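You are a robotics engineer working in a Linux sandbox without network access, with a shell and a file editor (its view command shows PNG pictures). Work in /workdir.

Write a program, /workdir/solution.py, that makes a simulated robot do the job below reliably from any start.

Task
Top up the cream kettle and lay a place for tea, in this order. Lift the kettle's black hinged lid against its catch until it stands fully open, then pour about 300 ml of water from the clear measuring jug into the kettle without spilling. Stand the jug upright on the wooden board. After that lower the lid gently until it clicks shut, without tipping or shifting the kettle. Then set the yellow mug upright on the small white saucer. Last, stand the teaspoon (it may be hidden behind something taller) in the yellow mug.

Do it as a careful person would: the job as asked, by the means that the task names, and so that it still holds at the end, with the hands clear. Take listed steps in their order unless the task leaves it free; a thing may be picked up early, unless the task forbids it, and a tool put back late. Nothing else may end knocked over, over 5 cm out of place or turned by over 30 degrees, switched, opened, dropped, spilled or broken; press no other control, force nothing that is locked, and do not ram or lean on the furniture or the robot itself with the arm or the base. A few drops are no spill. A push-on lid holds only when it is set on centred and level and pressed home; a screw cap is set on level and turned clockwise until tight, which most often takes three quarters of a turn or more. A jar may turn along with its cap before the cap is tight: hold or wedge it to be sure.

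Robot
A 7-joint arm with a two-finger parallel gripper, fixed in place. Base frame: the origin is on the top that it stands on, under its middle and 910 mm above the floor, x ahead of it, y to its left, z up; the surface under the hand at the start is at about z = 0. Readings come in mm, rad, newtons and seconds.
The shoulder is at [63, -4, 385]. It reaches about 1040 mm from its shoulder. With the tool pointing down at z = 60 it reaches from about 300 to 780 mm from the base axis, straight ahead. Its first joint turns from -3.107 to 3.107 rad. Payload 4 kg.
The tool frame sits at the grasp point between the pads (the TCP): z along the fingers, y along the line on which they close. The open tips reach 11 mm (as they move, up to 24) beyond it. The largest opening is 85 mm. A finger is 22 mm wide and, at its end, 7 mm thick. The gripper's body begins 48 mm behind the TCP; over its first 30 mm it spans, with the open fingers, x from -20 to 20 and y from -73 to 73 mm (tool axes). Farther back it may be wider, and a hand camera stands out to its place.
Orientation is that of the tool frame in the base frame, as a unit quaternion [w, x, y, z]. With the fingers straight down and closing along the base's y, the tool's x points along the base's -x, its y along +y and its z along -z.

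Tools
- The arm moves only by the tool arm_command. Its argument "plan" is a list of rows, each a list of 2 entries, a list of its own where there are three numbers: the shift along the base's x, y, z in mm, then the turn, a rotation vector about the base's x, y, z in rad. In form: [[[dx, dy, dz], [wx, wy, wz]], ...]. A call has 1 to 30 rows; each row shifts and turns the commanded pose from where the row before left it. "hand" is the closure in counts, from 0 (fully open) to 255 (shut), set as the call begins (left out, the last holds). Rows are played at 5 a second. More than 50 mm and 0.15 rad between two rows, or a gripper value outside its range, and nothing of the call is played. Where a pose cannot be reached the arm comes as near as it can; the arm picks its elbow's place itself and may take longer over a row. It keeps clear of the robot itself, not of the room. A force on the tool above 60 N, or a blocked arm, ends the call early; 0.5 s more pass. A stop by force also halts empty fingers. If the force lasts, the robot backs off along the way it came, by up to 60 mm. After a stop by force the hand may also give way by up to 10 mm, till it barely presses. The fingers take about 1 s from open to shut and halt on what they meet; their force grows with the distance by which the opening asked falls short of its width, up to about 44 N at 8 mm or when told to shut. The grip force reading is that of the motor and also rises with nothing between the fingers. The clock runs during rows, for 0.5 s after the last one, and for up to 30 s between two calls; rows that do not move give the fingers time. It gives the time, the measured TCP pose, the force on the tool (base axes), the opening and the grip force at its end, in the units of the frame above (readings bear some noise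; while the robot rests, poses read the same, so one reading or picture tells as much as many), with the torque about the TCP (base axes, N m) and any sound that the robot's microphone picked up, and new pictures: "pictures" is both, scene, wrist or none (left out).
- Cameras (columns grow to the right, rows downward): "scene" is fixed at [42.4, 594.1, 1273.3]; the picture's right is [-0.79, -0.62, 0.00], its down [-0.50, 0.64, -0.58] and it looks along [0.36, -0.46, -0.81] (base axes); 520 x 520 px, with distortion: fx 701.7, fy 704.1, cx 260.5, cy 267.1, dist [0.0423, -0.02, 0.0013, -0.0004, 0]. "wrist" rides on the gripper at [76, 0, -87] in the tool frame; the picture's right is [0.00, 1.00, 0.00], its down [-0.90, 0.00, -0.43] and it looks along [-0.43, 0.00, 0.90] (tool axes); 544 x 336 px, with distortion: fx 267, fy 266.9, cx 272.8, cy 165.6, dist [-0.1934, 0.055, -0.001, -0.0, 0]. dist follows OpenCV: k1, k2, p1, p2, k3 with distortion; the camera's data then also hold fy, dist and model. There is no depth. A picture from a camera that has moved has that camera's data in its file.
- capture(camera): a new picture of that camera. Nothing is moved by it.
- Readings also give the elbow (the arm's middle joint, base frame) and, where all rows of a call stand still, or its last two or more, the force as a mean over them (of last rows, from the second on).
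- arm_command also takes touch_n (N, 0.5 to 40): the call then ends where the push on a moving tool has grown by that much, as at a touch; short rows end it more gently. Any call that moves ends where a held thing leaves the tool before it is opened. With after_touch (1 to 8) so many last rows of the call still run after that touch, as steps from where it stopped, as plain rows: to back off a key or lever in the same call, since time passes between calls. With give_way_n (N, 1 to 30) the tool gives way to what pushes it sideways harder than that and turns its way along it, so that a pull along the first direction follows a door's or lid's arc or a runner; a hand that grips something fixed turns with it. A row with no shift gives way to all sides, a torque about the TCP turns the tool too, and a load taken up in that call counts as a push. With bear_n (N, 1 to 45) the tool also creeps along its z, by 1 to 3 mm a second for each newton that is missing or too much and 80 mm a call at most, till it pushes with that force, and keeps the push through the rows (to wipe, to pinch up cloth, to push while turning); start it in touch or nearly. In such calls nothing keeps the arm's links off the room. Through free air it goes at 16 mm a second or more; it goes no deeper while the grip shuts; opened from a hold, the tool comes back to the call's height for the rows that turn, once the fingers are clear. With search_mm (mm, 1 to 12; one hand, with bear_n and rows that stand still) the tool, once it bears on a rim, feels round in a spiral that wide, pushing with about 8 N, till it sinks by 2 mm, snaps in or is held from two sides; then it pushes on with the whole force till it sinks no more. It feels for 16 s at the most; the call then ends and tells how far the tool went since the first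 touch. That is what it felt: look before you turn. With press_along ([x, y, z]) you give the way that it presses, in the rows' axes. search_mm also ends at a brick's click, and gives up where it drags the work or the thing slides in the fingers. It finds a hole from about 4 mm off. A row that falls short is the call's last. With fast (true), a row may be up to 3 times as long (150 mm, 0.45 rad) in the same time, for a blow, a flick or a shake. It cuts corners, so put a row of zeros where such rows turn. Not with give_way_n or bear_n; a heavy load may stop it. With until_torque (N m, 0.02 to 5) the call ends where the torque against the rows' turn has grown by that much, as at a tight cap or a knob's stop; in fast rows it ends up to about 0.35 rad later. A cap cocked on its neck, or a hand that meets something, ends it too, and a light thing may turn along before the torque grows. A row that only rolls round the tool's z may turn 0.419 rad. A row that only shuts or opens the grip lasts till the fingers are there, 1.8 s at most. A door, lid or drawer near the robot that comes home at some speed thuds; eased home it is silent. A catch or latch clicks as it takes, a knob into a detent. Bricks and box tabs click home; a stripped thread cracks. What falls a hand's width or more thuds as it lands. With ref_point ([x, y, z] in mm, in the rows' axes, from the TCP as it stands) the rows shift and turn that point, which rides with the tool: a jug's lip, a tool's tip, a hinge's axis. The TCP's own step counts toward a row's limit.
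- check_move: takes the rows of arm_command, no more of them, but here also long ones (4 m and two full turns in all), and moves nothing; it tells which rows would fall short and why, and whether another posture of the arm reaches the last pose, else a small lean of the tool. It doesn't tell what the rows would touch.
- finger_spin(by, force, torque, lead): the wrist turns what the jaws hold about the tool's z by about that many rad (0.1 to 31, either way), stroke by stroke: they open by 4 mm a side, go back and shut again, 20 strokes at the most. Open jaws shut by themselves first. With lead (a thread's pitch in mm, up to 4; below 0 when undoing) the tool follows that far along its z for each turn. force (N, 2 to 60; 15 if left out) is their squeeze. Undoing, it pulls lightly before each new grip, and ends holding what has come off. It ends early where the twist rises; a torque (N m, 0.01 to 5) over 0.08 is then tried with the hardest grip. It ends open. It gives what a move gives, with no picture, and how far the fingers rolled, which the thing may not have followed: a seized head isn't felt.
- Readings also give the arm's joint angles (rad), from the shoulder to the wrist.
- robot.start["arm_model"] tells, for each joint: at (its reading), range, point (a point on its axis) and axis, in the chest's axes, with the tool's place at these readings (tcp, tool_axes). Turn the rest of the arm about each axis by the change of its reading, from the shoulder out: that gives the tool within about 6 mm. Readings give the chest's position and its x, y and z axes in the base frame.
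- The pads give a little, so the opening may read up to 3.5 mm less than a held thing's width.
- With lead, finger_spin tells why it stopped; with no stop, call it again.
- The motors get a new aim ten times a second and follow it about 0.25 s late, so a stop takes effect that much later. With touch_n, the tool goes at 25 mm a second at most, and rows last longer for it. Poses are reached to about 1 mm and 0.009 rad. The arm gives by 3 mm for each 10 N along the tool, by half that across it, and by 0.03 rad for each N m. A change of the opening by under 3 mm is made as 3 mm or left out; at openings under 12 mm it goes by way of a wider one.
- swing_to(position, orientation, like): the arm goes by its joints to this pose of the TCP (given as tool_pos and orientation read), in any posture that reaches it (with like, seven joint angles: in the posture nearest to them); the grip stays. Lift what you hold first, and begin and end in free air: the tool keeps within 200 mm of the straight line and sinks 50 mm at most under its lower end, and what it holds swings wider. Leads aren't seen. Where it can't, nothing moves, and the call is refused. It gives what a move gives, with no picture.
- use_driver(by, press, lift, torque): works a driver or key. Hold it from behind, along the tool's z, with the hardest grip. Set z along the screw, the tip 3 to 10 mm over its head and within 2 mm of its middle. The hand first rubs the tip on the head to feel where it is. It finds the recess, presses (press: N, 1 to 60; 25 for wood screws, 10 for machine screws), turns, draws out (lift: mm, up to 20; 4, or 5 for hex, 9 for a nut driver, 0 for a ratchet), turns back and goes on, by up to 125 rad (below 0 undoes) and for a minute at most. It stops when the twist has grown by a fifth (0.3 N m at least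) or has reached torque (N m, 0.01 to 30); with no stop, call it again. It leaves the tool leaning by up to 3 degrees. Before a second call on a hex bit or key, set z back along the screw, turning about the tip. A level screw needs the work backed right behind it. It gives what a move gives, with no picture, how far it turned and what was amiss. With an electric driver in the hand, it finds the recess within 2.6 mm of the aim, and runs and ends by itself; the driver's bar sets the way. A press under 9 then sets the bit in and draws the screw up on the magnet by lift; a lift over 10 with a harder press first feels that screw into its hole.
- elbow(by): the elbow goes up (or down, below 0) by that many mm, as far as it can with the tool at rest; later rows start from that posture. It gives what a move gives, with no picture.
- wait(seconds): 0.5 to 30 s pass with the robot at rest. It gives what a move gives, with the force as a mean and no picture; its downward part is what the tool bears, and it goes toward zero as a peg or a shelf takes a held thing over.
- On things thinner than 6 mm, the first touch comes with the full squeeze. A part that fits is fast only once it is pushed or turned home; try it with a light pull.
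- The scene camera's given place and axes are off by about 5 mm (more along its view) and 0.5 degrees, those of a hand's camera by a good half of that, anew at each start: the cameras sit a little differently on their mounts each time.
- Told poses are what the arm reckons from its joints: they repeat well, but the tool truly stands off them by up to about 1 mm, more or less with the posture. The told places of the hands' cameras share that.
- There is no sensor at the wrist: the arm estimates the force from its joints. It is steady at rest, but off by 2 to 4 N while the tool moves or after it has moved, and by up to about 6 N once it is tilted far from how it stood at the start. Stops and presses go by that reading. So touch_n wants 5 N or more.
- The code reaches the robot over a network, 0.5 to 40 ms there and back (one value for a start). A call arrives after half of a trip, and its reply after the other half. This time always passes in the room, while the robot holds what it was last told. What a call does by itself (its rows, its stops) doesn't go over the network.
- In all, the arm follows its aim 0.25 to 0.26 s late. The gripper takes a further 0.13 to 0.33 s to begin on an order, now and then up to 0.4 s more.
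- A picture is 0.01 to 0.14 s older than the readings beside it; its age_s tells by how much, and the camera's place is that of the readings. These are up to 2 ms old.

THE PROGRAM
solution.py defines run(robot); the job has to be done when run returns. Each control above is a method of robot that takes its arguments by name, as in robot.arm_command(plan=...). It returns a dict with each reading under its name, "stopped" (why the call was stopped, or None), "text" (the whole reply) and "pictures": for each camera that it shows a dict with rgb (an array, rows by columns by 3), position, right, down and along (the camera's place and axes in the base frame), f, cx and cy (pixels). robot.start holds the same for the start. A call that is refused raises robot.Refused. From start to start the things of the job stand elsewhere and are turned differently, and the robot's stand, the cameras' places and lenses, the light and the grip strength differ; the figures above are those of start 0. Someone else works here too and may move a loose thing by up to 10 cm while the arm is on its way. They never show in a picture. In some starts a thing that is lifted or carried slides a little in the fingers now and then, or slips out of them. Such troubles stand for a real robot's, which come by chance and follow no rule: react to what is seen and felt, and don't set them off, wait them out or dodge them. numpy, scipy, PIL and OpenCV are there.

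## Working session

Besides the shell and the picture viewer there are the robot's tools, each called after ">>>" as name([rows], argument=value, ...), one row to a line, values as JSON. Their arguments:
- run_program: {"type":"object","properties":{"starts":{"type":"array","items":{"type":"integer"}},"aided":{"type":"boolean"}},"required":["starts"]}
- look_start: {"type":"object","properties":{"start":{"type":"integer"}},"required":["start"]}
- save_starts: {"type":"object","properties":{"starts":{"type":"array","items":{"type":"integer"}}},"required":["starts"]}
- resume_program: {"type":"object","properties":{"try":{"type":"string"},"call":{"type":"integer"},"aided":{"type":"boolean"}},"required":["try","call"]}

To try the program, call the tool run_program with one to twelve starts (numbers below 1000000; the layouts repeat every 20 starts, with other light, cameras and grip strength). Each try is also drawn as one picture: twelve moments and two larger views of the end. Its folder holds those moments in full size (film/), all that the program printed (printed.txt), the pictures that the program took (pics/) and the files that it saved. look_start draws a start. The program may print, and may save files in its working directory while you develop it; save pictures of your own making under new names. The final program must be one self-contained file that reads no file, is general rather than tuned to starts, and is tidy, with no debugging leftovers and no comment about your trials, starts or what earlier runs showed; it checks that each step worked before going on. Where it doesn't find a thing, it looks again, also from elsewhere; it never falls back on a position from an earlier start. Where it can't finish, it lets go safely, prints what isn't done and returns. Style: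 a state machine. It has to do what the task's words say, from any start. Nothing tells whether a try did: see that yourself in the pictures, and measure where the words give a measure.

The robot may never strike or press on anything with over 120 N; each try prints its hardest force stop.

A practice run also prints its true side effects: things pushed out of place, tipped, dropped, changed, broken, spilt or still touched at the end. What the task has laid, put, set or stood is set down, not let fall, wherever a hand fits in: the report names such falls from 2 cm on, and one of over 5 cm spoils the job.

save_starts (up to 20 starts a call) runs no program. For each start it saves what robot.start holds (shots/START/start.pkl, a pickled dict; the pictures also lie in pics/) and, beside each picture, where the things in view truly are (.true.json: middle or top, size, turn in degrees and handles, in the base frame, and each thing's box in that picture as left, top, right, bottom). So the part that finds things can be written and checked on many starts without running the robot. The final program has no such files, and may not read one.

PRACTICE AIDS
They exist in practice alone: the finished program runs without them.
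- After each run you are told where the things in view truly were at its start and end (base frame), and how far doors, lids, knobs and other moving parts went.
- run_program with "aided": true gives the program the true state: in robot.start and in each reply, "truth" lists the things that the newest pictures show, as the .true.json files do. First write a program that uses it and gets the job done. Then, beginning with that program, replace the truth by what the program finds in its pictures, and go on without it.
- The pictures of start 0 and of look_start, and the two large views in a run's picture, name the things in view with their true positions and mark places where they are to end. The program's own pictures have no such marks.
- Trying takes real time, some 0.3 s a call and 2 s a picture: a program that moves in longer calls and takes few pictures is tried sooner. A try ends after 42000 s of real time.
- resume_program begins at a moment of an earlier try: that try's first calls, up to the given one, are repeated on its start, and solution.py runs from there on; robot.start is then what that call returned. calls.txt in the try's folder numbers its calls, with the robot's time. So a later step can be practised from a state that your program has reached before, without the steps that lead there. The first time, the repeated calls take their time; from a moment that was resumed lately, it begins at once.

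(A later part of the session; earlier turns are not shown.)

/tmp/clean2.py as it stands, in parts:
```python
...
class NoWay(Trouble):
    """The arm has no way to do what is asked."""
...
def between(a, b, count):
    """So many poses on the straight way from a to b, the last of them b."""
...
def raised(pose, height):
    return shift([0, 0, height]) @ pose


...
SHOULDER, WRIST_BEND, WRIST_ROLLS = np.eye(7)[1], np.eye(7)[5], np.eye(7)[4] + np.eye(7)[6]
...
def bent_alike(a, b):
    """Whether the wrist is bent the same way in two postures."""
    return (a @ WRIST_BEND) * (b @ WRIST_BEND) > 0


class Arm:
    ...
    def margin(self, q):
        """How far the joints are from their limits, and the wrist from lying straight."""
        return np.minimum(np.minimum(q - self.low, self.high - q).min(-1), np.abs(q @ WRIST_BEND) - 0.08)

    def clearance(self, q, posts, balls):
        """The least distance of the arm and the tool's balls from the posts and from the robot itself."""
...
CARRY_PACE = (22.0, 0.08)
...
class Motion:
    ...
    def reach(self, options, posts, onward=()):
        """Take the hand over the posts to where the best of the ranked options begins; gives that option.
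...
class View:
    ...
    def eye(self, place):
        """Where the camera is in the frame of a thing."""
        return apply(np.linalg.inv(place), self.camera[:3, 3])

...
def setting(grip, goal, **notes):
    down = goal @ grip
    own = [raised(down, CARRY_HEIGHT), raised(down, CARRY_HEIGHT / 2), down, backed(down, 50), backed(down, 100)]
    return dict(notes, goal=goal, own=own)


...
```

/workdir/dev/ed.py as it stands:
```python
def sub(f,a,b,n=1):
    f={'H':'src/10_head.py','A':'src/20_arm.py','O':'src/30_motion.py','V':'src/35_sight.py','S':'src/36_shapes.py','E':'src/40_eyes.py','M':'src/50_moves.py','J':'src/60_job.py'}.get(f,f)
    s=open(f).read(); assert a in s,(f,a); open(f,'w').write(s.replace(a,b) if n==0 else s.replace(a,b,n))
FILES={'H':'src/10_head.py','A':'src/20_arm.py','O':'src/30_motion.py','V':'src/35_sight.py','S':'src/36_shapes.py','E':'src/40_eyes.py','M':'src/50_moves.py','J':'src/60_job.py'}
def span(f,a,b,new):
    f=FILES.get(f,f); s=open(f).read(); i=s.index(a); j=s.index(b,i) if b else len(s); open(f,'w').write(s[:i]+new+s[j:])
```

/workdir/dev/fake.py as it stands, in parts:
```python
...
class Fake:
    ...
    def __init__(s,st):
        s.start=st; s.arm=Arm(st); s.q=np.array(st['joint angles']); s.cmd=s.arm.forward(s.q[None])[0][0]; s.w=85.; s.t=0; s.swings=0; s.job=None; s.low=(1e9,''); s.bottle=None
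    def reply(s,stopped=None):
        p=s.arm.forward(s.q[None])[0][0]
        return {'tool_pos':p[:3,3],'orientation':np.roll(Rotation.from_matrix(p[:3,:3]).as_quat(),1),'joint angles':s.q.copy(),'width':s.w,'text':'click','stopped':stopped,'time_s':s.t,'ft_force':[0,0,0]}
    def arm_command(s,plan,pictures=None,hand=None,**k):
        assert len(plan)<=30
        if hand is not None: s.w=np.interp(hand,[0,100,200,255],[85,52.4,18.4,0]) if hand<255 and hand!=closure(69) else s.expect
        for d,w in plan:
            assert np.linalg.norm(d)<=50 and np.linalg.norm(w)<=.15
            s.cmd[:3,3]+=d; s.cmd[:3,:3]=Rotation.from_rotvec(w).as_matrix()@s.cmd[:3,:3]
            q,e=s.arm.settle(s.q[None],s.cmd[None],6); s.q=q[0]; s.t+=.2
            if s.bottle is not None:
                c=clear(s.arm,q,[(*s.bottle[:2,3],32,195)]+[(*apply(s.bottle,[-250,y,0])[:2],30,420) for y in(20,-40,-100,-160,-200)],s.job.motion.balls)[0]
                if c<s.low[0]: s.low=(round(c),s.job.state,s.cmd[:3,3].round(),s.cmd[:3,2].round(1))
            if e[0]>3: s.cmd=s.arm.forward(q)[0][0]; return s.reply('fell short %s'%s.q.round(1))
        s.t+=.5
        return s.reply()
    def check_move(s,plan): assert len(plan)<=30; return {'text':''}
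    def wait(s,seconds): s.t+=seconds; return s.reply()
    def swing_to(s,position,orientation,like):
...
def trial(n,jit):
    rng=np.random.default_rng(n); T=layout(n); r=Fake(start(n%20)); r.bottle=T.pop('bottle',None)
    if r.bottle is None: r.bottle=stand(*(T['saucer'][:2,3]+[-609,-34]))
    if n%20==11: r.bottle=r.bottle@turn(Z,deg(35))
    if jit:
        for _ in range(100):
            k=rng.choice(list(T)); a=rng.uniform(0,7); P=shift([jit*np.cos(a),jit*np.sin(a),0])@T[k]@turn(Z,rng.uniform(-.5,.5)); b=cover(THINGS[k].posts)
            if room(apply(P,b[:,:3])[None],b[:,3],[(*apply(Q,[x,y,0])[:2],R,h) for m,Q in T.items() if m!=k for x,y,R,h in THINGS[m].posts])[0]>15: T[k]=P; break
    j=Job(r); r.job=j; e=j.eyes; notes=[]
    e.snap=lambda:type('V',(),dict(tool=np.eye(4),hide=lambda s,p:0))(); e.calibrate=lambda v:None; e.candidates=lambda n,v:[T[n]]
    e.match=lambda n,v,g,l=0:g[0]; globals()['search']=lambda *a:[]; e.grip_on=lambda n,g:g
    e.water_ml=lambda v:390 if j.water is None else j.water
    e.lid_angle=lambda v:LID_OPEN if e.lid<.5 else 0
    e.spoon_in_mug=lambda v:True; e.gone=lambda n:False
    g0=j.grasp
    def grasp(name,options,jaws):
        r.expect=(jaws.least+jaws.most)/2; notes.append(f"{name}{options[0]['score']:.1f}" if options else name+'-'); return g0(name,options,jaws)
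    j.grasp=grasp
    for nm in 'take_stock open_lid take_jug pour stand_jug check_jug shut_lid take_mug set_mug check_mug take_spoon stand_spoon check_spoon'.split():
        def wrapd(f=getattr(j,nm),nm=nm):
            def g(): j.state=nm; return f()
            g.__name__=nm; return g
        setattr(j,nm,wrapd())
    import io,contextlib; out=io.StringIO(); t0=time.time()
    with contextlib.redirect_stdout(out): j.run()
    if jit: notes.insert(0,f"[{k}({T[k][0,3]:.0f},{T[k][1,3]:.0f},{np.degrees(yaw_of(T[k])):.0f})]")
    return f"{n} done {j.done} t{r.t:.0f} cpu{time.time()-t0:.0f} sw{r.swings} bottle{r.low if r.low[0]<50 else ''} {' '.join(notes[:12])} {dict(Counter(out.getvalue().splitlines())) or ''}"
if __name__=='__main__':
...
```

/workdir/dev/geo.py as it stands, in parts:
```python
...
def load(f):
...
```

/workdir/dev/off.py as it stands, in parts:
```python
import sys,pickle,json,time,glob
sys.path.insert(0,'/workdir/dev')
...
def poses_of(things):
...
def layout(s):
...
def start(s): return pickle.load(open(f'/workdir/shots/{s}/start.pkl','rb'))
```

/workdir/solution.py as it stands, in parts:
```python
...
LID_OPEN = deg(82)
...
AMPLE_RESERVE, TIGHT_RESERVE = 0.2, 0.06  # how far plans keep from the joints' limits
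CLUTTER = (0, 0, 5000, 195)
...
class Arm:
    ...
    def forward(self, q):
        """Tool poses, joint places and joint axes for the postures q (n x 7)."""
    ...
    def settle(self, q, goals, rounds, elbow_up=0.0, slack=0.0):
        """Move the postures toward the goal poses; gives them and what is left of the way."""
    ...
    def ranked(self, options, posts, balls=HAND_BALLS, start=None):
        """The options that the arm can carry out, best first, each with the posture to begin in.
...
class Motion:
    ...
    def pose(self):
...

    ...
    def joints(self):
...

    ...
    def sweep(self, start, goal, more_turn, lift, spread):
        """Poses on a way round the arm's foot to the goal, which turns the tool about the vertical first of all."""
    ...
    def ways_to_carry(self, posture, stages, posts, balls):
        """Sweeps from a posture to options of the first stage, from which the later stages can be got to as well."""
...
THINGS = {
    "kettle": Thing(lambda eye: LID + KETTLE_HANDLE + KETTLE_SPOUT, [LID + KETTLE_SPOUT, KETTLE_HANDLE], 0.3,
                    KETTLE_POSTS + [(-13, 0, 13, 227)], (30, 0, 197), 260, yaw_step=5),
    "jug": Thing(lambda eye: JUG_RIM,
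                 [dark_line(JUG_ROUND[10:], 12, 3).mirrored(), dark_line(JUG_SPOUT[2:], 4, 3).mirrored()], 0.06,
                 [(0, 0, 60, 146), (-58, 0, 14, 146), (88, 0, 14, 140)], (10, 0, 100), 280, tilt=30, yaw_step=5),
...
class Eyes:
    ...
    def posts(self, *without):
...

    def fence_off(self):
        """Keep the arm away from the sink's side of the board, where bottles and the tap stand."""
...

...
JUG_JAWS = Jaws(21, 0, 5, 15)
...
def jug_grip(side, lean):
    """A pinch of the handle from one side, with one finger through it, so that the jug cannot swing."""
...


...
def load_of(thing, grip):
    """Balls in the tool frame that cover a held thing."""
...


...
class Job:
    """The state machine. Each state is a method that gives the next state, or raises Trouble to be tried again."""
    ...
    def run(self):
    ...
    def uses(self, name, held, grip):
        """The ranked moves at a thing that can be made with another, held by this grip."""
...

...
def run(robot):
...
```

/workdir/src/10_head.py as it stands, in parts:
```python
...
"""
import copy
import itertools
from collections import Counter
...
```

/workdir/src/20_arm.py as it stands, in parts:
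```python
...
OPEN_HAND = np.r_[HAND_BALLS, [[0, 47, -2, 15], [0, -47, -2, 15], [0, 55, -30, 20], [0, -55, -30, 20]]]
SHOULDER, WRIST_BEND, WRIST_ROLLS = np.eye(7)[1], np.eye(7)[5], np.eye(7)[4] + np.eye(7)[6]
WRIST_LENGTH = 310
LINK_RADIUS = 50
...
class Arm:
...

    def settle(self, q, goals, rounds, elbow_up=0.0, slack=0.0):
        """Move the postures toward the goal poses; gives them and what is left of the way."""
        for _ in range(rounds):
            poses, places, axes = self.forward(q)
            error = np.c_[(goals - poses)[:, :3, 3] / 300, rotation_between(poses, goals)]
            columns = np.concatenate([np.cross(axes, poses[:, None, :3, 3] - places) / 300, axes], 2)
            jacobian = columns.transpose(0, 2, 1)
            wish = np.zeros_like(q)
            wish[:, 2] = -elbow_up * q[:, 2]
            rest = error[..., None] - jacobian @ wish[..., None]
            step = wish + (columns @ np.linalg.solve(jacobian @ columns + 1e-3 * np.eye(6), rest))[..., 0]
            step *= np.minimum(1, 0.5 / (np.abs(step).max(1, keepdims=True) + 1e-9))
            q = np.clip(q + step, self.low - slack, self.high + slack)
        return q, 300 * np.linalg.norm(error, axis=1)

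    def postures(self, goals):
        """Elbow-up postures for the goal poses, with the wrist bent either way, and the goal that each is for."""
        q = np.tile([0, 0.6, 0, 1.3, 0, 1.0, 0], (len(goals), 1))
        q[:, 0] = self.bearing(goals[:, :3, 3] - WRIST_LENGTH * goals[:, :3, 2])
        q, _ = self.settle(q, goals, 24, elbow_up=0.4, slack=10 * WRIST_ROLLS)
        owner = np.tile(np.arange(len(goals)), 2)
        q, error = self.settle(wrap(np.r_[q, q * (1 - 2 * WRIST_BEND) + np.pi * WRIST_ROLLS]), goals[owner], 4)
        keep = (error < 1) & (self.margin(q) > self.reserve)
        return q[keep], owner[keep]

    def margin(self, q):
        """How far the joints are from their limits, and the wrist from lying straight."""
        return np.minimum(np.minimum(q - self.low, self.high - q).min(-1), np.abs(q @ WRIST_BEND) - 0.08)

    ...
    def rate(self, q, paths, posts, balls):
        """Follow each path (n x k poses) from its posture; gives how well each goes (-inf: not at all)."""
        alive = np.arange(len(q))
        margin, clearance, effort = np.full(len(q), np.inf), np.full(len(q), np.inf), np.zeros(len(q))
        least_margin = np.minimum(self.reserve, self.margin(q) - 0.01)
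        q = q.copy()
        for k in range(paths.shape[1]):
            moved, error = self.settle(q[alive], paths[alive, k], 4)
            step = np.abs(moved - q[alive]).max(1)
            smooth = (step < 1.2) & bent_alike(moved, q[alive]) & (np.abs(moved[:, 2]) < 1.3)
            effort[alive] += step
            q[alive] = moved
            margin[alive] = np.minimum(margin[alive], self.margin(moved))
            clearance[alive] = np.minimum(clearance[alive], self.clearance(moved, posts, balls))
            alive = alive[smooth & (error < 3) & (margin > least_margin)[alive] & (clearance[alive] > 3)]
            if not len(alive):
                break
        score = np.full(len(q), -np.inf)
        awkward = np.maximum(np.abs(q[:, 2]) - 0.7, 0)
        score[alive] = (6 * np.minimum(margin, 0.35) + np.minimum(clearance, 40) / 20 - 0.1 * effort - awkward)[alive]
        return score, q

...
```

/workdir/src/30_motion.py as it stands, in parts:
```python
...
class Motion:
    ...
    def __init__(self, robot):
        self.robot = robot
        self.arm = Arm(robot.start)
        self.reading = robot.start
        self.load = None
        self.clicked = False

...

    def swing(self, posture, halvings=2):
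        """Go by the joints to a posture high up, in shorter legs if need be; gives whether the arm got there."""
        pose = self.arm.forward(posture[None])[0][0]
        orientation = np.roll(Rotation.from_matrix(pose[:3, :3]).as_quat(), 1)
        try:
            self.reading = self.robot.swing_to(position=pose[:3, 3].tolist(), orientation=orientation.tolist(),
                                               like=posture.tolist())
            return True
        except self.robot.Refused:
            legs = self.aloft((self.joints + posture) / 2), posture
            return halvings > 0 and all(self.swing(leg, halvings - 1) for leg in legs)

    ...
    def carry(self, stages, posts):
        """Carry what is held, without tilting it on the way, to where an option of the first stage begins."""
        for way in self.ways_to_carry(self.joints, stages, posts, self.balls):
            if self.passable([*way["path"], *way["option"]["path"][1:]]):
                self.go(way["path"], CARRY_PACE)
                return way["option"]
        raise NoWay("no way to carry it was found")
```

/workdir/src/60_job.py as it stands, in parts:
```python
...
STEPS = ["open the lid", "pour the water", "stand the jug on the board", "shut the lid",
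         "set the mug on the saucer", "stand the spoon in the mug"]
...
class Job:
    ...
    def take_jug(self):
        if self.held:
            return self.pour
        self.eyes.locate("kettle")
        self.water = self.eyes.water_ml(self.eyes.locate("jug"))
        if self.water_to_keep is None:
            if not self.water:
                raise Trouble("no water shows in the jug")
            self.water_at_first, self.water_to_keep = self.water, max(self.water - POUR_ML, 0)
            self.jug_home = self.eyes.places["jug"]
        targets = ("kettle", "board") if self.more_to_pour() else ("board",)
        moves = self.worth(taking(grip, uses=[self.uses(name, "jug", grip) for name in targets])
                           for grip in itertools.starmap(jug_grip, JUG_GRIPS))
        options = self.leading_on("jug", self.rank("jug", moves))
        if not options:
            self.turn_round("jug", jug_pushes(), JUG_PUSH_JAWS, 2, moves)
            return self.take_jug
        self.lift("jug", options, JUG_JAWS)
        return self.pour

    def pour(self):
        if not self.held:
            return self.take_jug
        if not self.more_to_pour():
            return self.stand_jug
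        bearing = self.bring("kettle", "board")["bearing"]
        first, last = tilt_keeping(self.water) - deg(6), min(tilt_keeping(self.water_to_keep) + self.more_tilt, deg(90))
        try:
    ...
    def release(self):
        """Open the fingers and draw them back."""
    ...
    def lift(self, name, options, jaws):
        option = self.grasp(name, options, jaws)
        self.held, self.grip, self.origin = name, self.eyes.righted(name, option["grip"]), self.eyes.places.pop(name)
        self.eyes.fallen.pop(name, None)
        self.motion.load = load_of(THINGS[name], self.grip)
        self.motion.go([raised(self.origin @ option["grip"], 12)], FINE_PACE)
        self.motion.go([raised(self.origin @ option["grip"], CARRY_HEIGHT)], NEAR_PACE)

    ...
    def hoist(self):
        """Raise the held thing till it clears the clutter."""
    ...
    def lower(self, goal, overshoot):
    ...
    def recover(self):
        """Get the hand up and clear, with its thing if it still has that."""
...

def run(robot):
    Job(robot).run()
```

```bash
cd /workdir && export OMP_NUM_THREADS=1 OPENBLAS_NUM_THREADS=1; cat src/*.py | cmp - solution.py && echo same_as_src; ls runs/027_start89 runs/028_start89
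cat > /tmp/s89.py <<'E'
exec(open('/workdir/dev/fake.py').read().split("if __name__")[0])
def job_at(run):
    T=layout(9); T.pop('bottle',None); r=Fake(start(9)); j=Job(r); e=j.eyes; e.places=dict(T); e.fence_off(); j.jug_home=j.origin=e.places.pop('jug'); e.lid=LID_OPEN
    s=pickle.load(open(f'/workdir/runs/{run}/state.pkl','rb')); j.motion.reading=s; r.q=np.array(s['joint angles']); r.cmd=r.arm.forward(r.q[None])[0][0]; r.w=10
    j.held='jug'; j.grip=jug_grip(-90,60); j.jaws=JUG_JAWS
    if abs((j.motion.pose@np.linalg.inv(j.grip))[2,2]-1)>.01 or np.linalg.norm((j.motion.pose@np.linalg.inv(j.grip))[:2,3]-{'027':(660,-70),'028':(626,367)}[run[:3]])>30: j.grip=jug_grip(90,60)
    j.motion.load=load_of(THINGS['jug'],j.grip); j.arm.reserve=TIGHT_RESERVE
    print(run,'jug at',(j.motion.pose@np.linalg.inv(j.grip))[:3,3],(j.motion.pose@np.linalg.inv(j.grip))[2,2],'elbow',s['elbow'])
    return j,r
if __name__=='__main__':
    j,r=job_at('028_start89'); goal=j.motion.pose; U=j.uses('board','jug',j.grip)
    print('uses',len(U),'ways',len(list(j.motion.ways_to_carry(j.motion.joints,[U],j.eyes.posts()+[CLUTTER],j.motion.balls))))
    j,r=job_at('027_start89'); m=j.motion; print('limits',j.arm.low,j.arm.high)
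    for sh in itertools.product((0,), (0, 60, 130, 220), (0, -70, 70, 150)):
        p=m.sweep(m.pose,goal,*sh); o=j.arm.ranked([dict(path=p)],j.eyes.posts()+[CLUTTER],m.balls,m.joints)
        if o:
            q=m.joints[None]; Q=[]
            for P in p: q,_=j.arm.settle(q,P[None],4); Q.append(q[0])
            print(sh,round(o[0]['score'],2),o[0]['last'],'min q2',np.abs(np.array(Q)[:,1]).min().round(2),'max q4',np.array(Q)[:,3].max().round(2),'min|q6|',np.abs(np.array(Q)[:,5]).min().round(2))
E
python3 /tmp/s89.py
```

```text
same_as_src
runs/027_start89:
calls.txt
film
film.png
printed.txt
solution.py
state.pkl

runs/028_start89:
calls.txt
film
film.png
printed.txt
solution.py
state.pkl
028_start89 jug at [631.42 364.93 233.96] 0.9995807496069682 elbow [136.0, 414.0, 388.9]
uses 53 ways 0
027_start89 jug at [659.69 -68.22 243.3 ] 0.9998096003652054 elbow [210.0, -167.0, 739.9]
limits [-3.05 -2.2  -3.05  0.03 -3.05 -2.04 -3.05] [3.05 2.2  3.05 2.53 3.05 2.04 3.05]
(0, 0, 0) 0.49 [ 1.17  1.07  0.41  0.94 -2.54 -1.62  1.08] min q2 0.58 max q4 2.04 min|q6| 0.18
```

```bash
cd /workdir && export OMP_NUM_THREADS=1 OPENBLAS_NUM_THREADS=1; python3 - <<'E'
import pickle,glob,numpy as np
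n=0
for f in sorted(glob.glob('runs/0[12]*/calls.pkl')):
    if int(f[5:8])<17: continue
    C=pickle.load(open(f,'rb'))
    for a,b in zip(C,C[1:]):
        qa,qb=np.array(a['joint angles']),np.array(b['joint angles'])
        if b['name']=='arm_command':
            n+='carry' in b['tag']
            if qa[5]*qb[5]<0 or abs(qb[2])>1.3 and abs(qa[2])<=1.3: print(f[5:17],b['n'],b['tag'][-50:],qa,qb)
print(n)
E
cat > dev/marg.py <<'E'
# wrist margins of the carries on the fake: marg.py FIRST LAST [jitter]
src=open('/workdir/dev/fake.py').read().split("if __name__")[0]
src=src.replace("    import io,contextlib;","""    go0=j.motion.go; M=[]
    def go(path,pace,**k):
        if pace is CARRY_PACE:
            q=j.motion.joints[None]; Q=[q[0]]
            for P in path: q,_=j.arm.settle(q,P[None],4); Q.append(q[0])
            Q=np.array(Q); fr=sys._getframe(); st=[]
            while fr: st.append(fr.f_code.co_name); fr=fr.f_back
            M.append(f"{j.state[:7]}{'?' if 'peek' in st else ':'}{np.abs(Q[:,5]).min():.2f}/{np.abs(np.diff(Q,axis=0)).max():.1f}")
        return go0(path,pace,**k)
    j.motion.go=go
    import io,contextlib;""").replace("{' '.join(notes[:12])}","{' '.join(M)}")
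exec(src)
from multiprocessing import Pool
with Pool() as p:
    for l in p.starmap(trial,[(n,float(sys.argv[3]) if sys.argv[3:] else 0) for n in range(int(sys.argv[1]),int(sys.argv[2]))],1):
        import re; print(re.sub(r"bottle(\(.*?\]\)\))?|'Poured[^']*': 1|\{\}","",l).replace('{}','')[:250])
E
time python3 dev/marg.py 0 20
```

```text
019_start62/ 94 stand_jug/set_down:board/bring:board/reach/carry [ 0.318  0.562  0.421  2.086 -0.031 -0.522 -0.209] [ 1.578  1.134  1.606  2.295 -1.321  0.218  0.14 ]
019_start62/ 99 stand_jug/set_down:board/lower/release [ 1.55   1.756  1.253  2.262 -2.224  0.363  0.358] [ 1.714  1.377  1.059  2.337 -2.054 -0.038  0.271]
020_start59/ 347 mug/guesses:mug/survey/look/view_from/reach/travel [ 1.286  0.445 -0.182  1.121  0.394  1.262 -0.799] [-0.337  0.572 -2.436  1.941  0.672  1.335 -0.787]
326
0 done 6 t384 cpu16 sw6  pour?1.20/0.0 pour:1.20/0.1 stand_j:1.19/0.0 set_mug?1.30/0.1 set_mug:1.25/0.0 stand_s?0.57/0.1 stand_s:0.57/0.1 
1 done 6 t384 cpu16 sw5  pour?1.29/0.0 pour:0.71/0.1 stand_j:0.53/0.2 set_mug?0.97/0.0 set_mug:1.05/0.0 stand_s?0.83/0.0 stand_s:0.83/0.1 
2 done 6 t350 cpu14 sw6  pour?0.72/0.1 pour:0.41/0.2 stand_j?0.38/0.5 stand_j:1.69/0.1 set_mug?1.12/0.0 set_mug:1.06/0.1 stand_s?0.73/0.0 stand_s:0.90/0.1 
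3 done 6 t397 cpu21 sw6  pour?0.97/0.0 pour:0.93/0.0 stand_j:0.91/0.1 set_mug?0.95/0.0 set_mug:0.92/0.1 stand_s?0.82/0.0 stand_s:0.82/0.1 
4 done 6 t402 cpu14 sw6  pour?1.31/0.0 pour:0.36/0.3 stand_j?0.25/0.5 stand_j:1.48/0.1 set_mug?1.00/0.0 set_mug:0.85/0.1 stand_s?1.03/0.0 stand_s:1.02/0.1 
5 done 6 t366 cpu13 sw6  pour?1.29/0.0 pour:0.70/0.1 stand_j:0.45/0.3 set_mug?0.87/0.0 set_mug:0.98/0.1 stand_s?0.74/0.0 stand_s:0.74/0.1 
6 done 6 t329 cpu12 sw5  pour?0.87/0.0 pour:0.25/0.3 stand_j:0.25/0.2 set_mug?0.76/0.0 set_mug:1.08/0.0 stand_s?0.56/0.0 stand_s:0.56/0.1 
7 done 6 t391 cpu18 sw7  pour?1.10/0.0 pour:1.34/0.1 stand_j:1.34/0.0 set_mug?1.07/0.1 set_mug:1.07/0.1 stand_s?0.83/0.0 stand_s:0.86/0.1 
8 done 6 t398 cpu28 sw6  pour?1.26/0.1 pour:0.23/0.2 stand_j:0.23/0.0 set_mug?0.87/0.0 set_mug:0.87/0.1 stand_s?0.78/0.1 stand_s:0.78/0.1 
9 done 6 t373 cpu13 sw6  pour?1.11/0.1 pour:0.26/0.3 stand_j?0.37/0.3 stand_j:1.41/0.0 set_mug?1.42/0.0 set_mug:1.15/0.1 stand_s?1.25/0.0 stand_s:1.20/0.2 
10 done 6 t378 cpu16 sw6  pour?0.97/0.0 pour:1.23/0.1 stand_j:1.22/0.1 set_mug?1.28/0.0 set_mug:1.22/0.1 stand_s?0.98/0.0 stand_s:0.98/0.1 
11 done 6 t432 cpu47 sw9  pour?1.49/0.0 pour:1.14/0.0 stand_j?1.13/0.1 stand_j:0.87/0.1 set_mug?1.05/0.1 set_mug:0.88/0.1 stand_s?0.81/0.0 stand_s:0.81/0.1 {"take_jug: it is out of the arm's reach": 1, }
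12 done 6 t404 cpu17 sw6  pour?1.51/0.0 pour:0.60/0.1 stand_j?0.60/0.2 stand_j:1.04/0.1 set_mug?0.82/0.0 set_mug:0.89/0.1 stand_s?0.51/0.0 stand_s:0.51/0.2 {, "take_spoon: it is out of the arm's reach": 2}
13 done 6 t358 cpu14 sw4  pour?1.01/0.0 pour:0.37/0.3 stand_j?0.23/0.5 stand_j:1.28/0.1 set_mug?0.76/0.0 set_mug:0.76/0.1 stand_s?1.17/0.0 stand_s:1.15/0.2 
14 done 6 t382 cpu14 sw3  pour?1.26/0.0 pour:0.72/0.1 stand_j:0.55/0.2 set_mug?0.98/0.0 set_mug:1.03/0.1 stand_s?0.95/0.0 stand_s:0.95/0.1 
15 done 6 t405 cpu16 sw8  pour?1.26/0.1 pour:0.43/0.2 stand_j?0.26/0.5 stand_j:0.72/0.1 set_mug?1.15/0.1 set_mug:1.12/0.1 stand_s?0.99/0.0 stand_s:0.99/0.1 {"take_jug: it is out of the arm's reach": 2, }
16 done 6 t394 cpu14 sw5  pour?0.94/0.0 pour:0.15/0.3 stand_j?0.32/0.2 stand_j:1.55/0.0 set_mug?0.81/0.0 set_mug:0.93/0.1 stand_s?0.48/0.0 stand_s:0.48/0.1 
17 done 6 t414 cpu16 sw4  pour?1.05/0.1 pour:0.53/0.2 stand_j?0.52/0.4 stand_j:1.91/0.0 set_mug?1.12/0.0 set_mug:0.91/0.1 stand_s?1.01/0.0 stand_s:1.01/0.1 
18 done 6 t362 cpu13 sw4  pour?1.21/0.1 pour:0.17/0.4 stand_j?0.25/0.3 stand_j:1.39/0.0 set_mug?0.85/0.0 set_mug:1.12/0.1 stand_s?0.65/0.0 stand_s:0.65/0.1 
19 done 6 t352 cpu12 sw5  pour?1.54/0.0 pour:1.32/0.0 stand_j?1.31/0.1 stand_j:1.08/0.0 set_mug?0.84/0.0 set_mug:0.91/0.1 stand_s?0.78/0.0 stand_s:0.78/0.1 
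real	2m54.462s
user	5m32.946s
sys	0m0.139s
```

```bash
cd /workdir && export OMP_NUM_THREADS=1 OPENBLAS_NUM_THREADS=1; cat > /tmp/s89b.py <<'E'
__name__='x'; exec(open('/tmp/s89.py').read())
j,r=job_at('028_start89'); goal=j.motion.pose; print('real',j.motion.joints)
j,r=job_at('027_start89'); m=j.motion
for sh in itertools.product((0,), (0, 60), (0, -70, 70)):
  p=m.sweep(m.pose,goal,*sh)
  for sub in (1,2,3,6,20):
    q=m.joints[None]; prev=m.pose; Q=[]
    for P in p:
        for S in between(prev,P,sub): q,e=j.arm.settle(q,S[None],4 if sub==1 else 2); Q.append(q[0])
        prev=P
    print(sh,sub,q[0],np.abs(np.array(Q)[:,5]).min().round(2))
E
python3 /tmp/s89b.py | head -24
```

```text
028_start89 jug at [631.42 364.93 233.96] 0.9995807496069682 elbow [136.0, 414.0, 388.9]
real [ 1.42  1.55  1.89  0.96 -0.68  1.66 -1.34]
027_start89 jug at [659.69 -68.22 243.3 ] 0.9998096003652054 elbow [210.0, -167.0, 739.9]
(0, 0, 0) 1 [ 1.17  1.07  0.41  0.94 -2.54 -1.62  1.08] 0.18
(0, 0, 0) 2 [ 1.16  1.07  0.38  0.94 -2.52 -1.62  1.06] 0.12
(0, 0, 0) 3 [ 1.17  1.07  0.4   0.94 -2.53 -1.62  1.07] 0.05
(0, 0, 0) 6 [ 1.16  1.07  0.39  0.94 -2.52 -1.62  1.07] 0.06
(0, 0, 0) 20 [ 1.16  1.07  0.38  0.94 -2.52 -1.62  1.06] 0.06
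(0, 0, -70) 1 [ 1.08  1.05  0.18  0.94 -2.37 -1.68  0.99] 0.5
(0, 0, -70) 2 [ 1.06  1.05  0.12  0.93 -2.33 -1.7   0.97] 0.49
(0, 0, -70) 3 [ 1.05  1.05  0.11  0.93 -2.32 -1.71  0.97] 0.49
(0, 0, -70) 6 [ 1.05  1.05  0.09  0.93 -2.3  -1.71  0.96] 0.49
(0, 0, -70) 20 [ 1.04  1.05  0.08  0.93 -2.3  -1.72  0.96] 0.48
(0, 0, 70) 1 [ 1.43  1.53  1.85  0.96 -0.64  1.65 -1.36] 0.09
(0, 0, 70) 2 [ 1.43  1.51  1.81  0.96 -0.61  1.63 -1.38] 0.01
(0, 0, 70) 3 [ 1.43  1.51  1.79  0.96 -0.59  1.63 -1.38] 0.03
(0, 0, 70) 6 [ 1.43  1.5   1.78  0.96 -0.58  1.62 -1.39] 0.01
(0, 0, 70) 20 [ 1.43  1.5   1.77  0.96 -0.57  1.62 -1.4 ] 0.0
(0, 60, 0) 1 [ 1.42  1.54  1.88  0.96 -0.67  1.66 -1.34] 0.08
(0, 60, 0) 2 [ 1.43  1.53  1.84  0.96 -0.64  1.65 -1.36] 0.03
(0, 60, 0) 3 [ 1.43  1.52  1.83  0.96 -0.63  1.64 -1.37] 0.0
(0, 60, 0) 6 [ 1.43  1.52  1.82  0.96 -0.61  1.64 -1.37] 0.0
(0, 60, 0) 20 [ 1.43  1.51  1.81  0.96 -0.6   1.63 -1.38] 0.0
(0, 60, -70) 1 [ 1.19  1.08  0.47  0.94 -2.58 -1.6   1.1 ] 0.26
```

```bash
cd /workdir && export OMP_NUM_THREADS=1 OPENBLAS_NUM_THREADS=1; cp -r src /tmp/src_bak6; cat > /tmp/t5.py <<'E'
exec(open('dev/ed.py').read())
sub('A','''SHOULDER, WRIST_BEND, WRIST_ROLLS = np.eye(7)[1], np.eye(7)[5], np.eye(7)[4] + np.eye(7)[6]
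''','''SHOULDER, SWIVEL, WRIST_BEND, WRIST_ROLLS = np.eye(7)[1], np.eye(7)[2], np.eye(7)[5], np.eye(7)[4] + np.eye(7)[6]
STRAIGHT_WRIST = 0.08
MOST_SWIVEL = 1.3  # beyond this the elbow hangs out sideways
''')
sub('A','def settle(self, q, goals, rounds, elbow_up=0.0, slack=0.0):','def settle(self, q, goals, rounds, elbow_up=0.0, slack=0.0, stride=0.5):')
sub('A','''            wish = np.zeros_like(q)
            wish[:, 2] = -elbow_up * q[:, 2]
''','''            wish = -elbow_up * q * SWIVEL
''')
sub('A','step *= np.minimum(1, 0.5 / (','step *= np.minimum(1, stride / (')
sub('A','''    def postures(self, goals):''','''    def follow(self, q, goals):
        """Move the postures straight to the goals as the arm would; also gives the least bend of the wrist on the way.

        The straighter the wrist, the shorter the strides, since there a small move can swing the whole arm round.
        """
        q, error, budget = q.copy(), np.full(len(q), np.inf), np.full(len(q), 2.0)
        bend = np.full(len(q), np.inf)
        while (on := (error > 3) & (budget > 0)).any():
            stride = np.clip(0.5 * np.abs(q[on] @ WRIST_BEND), 0.1, 0.5)
            q[on], error[on] = self.settle(q[on], goals[on], 1, stride=stride[:, None])
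            bend[on], budget[on] = np.minimum(bend[on], np.abs(q[on] @ WRIST_BEND)), budget[on] - stride
        return q, error, bend

    def postures(self, goals):''')
sub('A','np.abs(q @ WRIST_BEND) - 0.08)','np.abs(q @ WRIST_BEND) - STRAIGHT_WRIST)')
span('A','''        q = q.copy()
        for k in range(paths.shape[1]):''','''            clearance[alive] = np''','''        most_swivel = np.maximum(MOST_SWIVEL, np.abs(q @ SWIVEL) + 0.01)
        q = q.copy()
        for k in range(paths.shape[1]):
            moved, error, bend = self.follow(q[alive], paths[alive, k])
            step = np.abs(moved - q[alive]).max(1)
            smooth = (step < 1.2) & bent_alike(moved, q[alive]) & (np.abs(moved @ SWIVEL) < most_swivel[alive])
            effort[alive] += step
            q[alive] = moved
            margin[alive] = np.min([margin[alive], self.margin(moved), bend - STRAIGHT_WRIST], 0)
''')
sub('A','awkward = np.maximum(np.abs(q[:, 2]) - 0.7, 0)','awkward = np.maximum(np.abs(q @ SWIVEL) - 0.7, 0)')
sub('O','''        self.load = None
''','''        self.load, self.trail = None, []
''')
sub('O','''    def swing(self, posture, halvings=2):''','''    def lift_elbow(self):
        """Bring the elbow up again if it has swung out sideways."""
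        if abs(self.joints @ SWIVEL) > MOST_SWIVEL - 0.2:
            with contextlib.suppress(self.robot.Refused):
                self.reading = self.robot.elbow(by=300)

    def swing(self, posture, halvings=2):''')
sub('H','import copy\n','import contextlib\nimport copy\n')
sub('O','''                self.go(way["path"], CARRY_PACE)
                return way["option"]
        raise NoWay("no way to carry it was found")
''','''                start = self.pose
                self.go(way["path"], CARRY_PACE)
                self.trail += [start, *way["path"]]
                return way["option"]
        raise NoWay("no way to carry it was found")

    def retrace(self):
        """Carry what is held back along the way that it came."""
        if self.trail:
            self.go(self.trail[::-1], CARRY_PACE)
        self.trail = []
''')
sub('J','''        self.motion.load = load_of(THINGS[name], self.grip)
        self.motion.go([raised(self.origin''','''        self.motion.load, self.motion.trail = load_of(THINGS[name], self.grip), []
        self.motion.go([raised(self.origin''')
span('J','''        if self.held:
            self.hoist()
        else:''','''def run(robot):''','''        if self.held:
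            self.hoist()
            self.motion.lift_elbow()
        else:
            self.release()

    def put_back(self):
        """Set the held thing down where it was taken from. If it cannot get there, the fingers keep hold of it."""
        back = dict(path=self.origin @ np.array(setting(self.grip, np.eye(4))["own"]))
        try:
            try:
                self.motion.reach(self.arm.ranked([back], self.eyes.posts()), self.eyes.posts())
            except NoWay:
                self.motion.retrace()
            self.lower(self.origin, 8)
        except Trouble as trouble:
            print(f"The {self.held} could not be put back: {trouble}")
            self.recover()

    def give_up(self):
        if self.held:
            self.put_back()
        print("Not done:", ", ".join(STEPS[self.done:]))


''')
# finer IK in the fake
sub('dev/fake.py','''            q,e=s.arm.settle(s.q[None],s.cmd[None],6); s.q=q[0]; s.t+=.2''','''            q=s.arm.follow(s.q[None],s.cmd[None])[0]; q,e=s.arm.settle(q,s.cmd[None],3); s.flips+=(q[0,5]*s.q[5]<0); s.q=q[0]; s.t+=.2''')
sub('dev/fake.py','s.swings=0;','s.swings=s.flips=0;')
sub('dev/fake.py','sw{r.swings} ','sw{r.swings} {\'FLIP\'*int(r.flips)}')
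sub('dev/fake.py','    def wait(s,seconds)','    def elbow(s,by): s.q=s.arm.settle(s.q[None],s.cmd[None],30,elbow_up=.2)[0][0]; return s.reply()\n    def wait(s,seconds)')
sub('dev/fake.py','Counter(out.getvalue().splitlines())','Counter(l for l in out.getvalue().splitlines() if l[:6]!="Poured")')
sub('dev/marg.py','for P in path: q,_=j.arm.settle(q,P[None],4); Q.append(q[0])','B=9\n            for P in path: q,_,b=j.arm.follow(q,P[None]); Q.append(q[0]); B=min(B,b[0])')
sub('dev/marg.py','{np.abs(Q[:,5]).min():.2f}','{B:.2f}')
E
python3 /tmp/t5.py; python3 /tmp/s89.py; time python3 dev/marg.py 0 20
```

```text
028_start89 jug at [631.42 364.93 233.96] 0.9995807496069682 elbow [136.0, 414.0, 388.9]
uses 53 ways 1
027_start89 jug at [659.69 -68.22 243.3 ] 0.9998096003652054 elbow [210.0, -167.0, 739.9]
limits [-3.05 -2.2  -3.05  0.03 -3.05 -2.04 -3.05] [3.05 2.2  3.05 2.53 3.05 2.04 3.05]
0 done 6 t384 cpu16 sw6  pour?1.22/0.0 pour:1.20/0.1 stand_j:1.23/0.0 set_mug?1.30/0.1 set_mug:1.25/0.0 stand_s?0.57/0.1 stand_s:0.68/0.1 
1 done 6 t384 cpu17 sw5  pour?1.29/0.0 pour:0.71/0.1 stand_j:0.52/0.2 set_mug?0.99/0.0 set_mug:1.05/0.0 stand_s?0.83/0.0 stand_s:0.86/0.1 
2 done 6 t351 cpu12 sw6  pour?0.77/0.1 pour:0.50/0.2 stand_j?0.42/0.4 stand_j:0.87/0.1 set_mug?1.13/0.0 set_mug:1.05/0.1 stand_s?0.77/0.0 stand_s:1.00/0.1 
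3 done 6 t397 cpu22 sw6  pour?0.99/0.0 pour:0.93/0.0 stand_j:0.94/0.1 set_mug?0.95/0.0 set_mug:0.92/0.1 stand_s?0.82/0.0 stand_s:0.92/0.1 
4 done 6 t402 cpu15 sw6  pour?1.31/0.0 pour:0.35/0.3 stand_j?0.24/0.5 stand_j:1.48/0.1 set_mug?1.00/0.0 set_mug:0.85/0.1 stand_s?1.03/0.0 stand_s:1.02/0.1 
5 done 6 t369 cpu13 sw7  pour?1.31/0.0 pour:0.70/0.1 stand_j:0.45/0.3 set_mug?0.87/0.0 set_mug:0.98/0.1 stand_s?0.74/0.0 stand_s:0.85/0.1 
6 done 6 t329 cpu12 sw5  pour?0.87/0.0 pour:0.25/0.3 stand_j:0.33/0.2 set_mug?0.78/0.0 set_mug:1.08/0.0 stand_s?0.56/0.0 stand_s:0.69/0.1 
7 done 6 t401 cpu15 sw7  pour?1.13/0.0 pour:1.34/0.1 stand_j:1.37/0.0 set_mug?1.07/0.1 set_mug:1.07/0.1 stand_s?0.48/0.0 stand_s:0.61/0.1 
8 done 6 t398 cpu25 sw6  pour?1.26/0.1 pour:0.23/0.2 stand_j:0.24/0.0 set_mug?0.87/0.0 set_mug:0.87/0.1 stand_s?0.78/0.1 stand_s:0.89/0.1 
9 done 6 t373 cpu12 sw6  pour?1.11/0.1 pour:0.26/0.3 stand_j?0.37/0.3 stand_j:1.41/0.0 set_mug?1.42/0.0 set_mug:1.15/0.1 stand_s?1.26/0.0 stand_s:1.18/0.2 
10 done 6 t378 cpu15 sw6  pour?0.99/0.0 pour:1.23/0.1 stand_j:1.27/0.1 set_mug?1.28/0.0 set_mug:1.22/0.1 stand_s?0.98/0.0 stand_s:1.04/0.1 
11 done 6 t428 cpu43 sw7  pour?1.49/0.0 pour:1.14/0.0 stand_j?1.19/0.1 stand_j:0.87/0.1 set_mug?1.05/0.1 set_mug:0.88/0.1 stand_s?0.81/0.0 stand_s:0.92/0.1 {"take_jug: it is out of the arm's reach": 1}
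12 done 6 t405 cpu15 sw5  pour?1.51/0.0 pour:0.60/0.1 stand_j?0.64/0.2 stand_j:1.04/0.1 set_mug?0.83/0.0 set_mug:0.89/0.1 stand_s?0.98/0.0 stand_s:0.86/0.1 {"take_spoon: it is out of the arm's reach": 2}
13 done 6 t358 cpu12 sw4  pour?1.01/0.0 pour:0.37/0.3 stand_j?0.25/0.5 stand_j:1.29/0.1 set_mug?0.76/0.0 set_mug:0.75/0.1 stand_s?1.17/0.0 stand_s:1.13/0.2 
14 done 6 t382 cpu13 sw3  pour?1.26/0.0 pour:0.72/0.1 stand_j:0.54/0.2 set_mug?0.98/0.0 set_mug:1.04/0.1 stand_s?0.95/0.0 stand_s:1.04/0.1 
15 done 6 t405 cpu14 sw8  pour?1.27/0.1 pour:0.43/0.2 stand_j?0.27/0.4 stand_j:0.73/0.1 set_mug?1.15/0.1 set_mug:1.12/0.1 stand_s?0.98/0.0 stand_s:1.04/0.1 {"take_jug: it is out of the arm's reach": 2}
16 done 6 t392 cpu12 sw4  pour?0.98/0.0 pour:0.30/0.3 stand_j?0.35/0.4 stand_j:1.44/0.0 set_mug?0.82/0.0 set_mug:0.93/0.1 stand_s?0.48/0.0 stand_s:0.62/0.1 
17 done 6 t413 cpu14 sw4  pour?1.05/0.1 pour:0.52/0.2 stand_j?0.50/0.4 stand_j:1.92/0.0 set_mug?1.12/0.0 set_mug:0.91/0.1 stand_s?1.01/0.0 stand_s:1.04/0.1 
18 done 6 t356 cpu12 sw4  pour?1.20/0.1 pour:0.32/0.3 stand_j:0.38/0.3 set_mug?0.53/0.0 set_mug:0.68/0.1 stand_s?0.64/0.0 stand_s:0.75/0.1 
19 done 6 t352 cpu10 sw5  pour?1.54/0.0 pour:1.31/0.0 stand_j?1.34/0.1 stand_j:1.08/0.0 set_mug?0.85/0.0 set_mug:0.91/0.1 stand_s?0.77/0.0 stand_s:0.88/0.1 
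real	2m42.055s
user	5m14.542s
sys	0m0.130s
```

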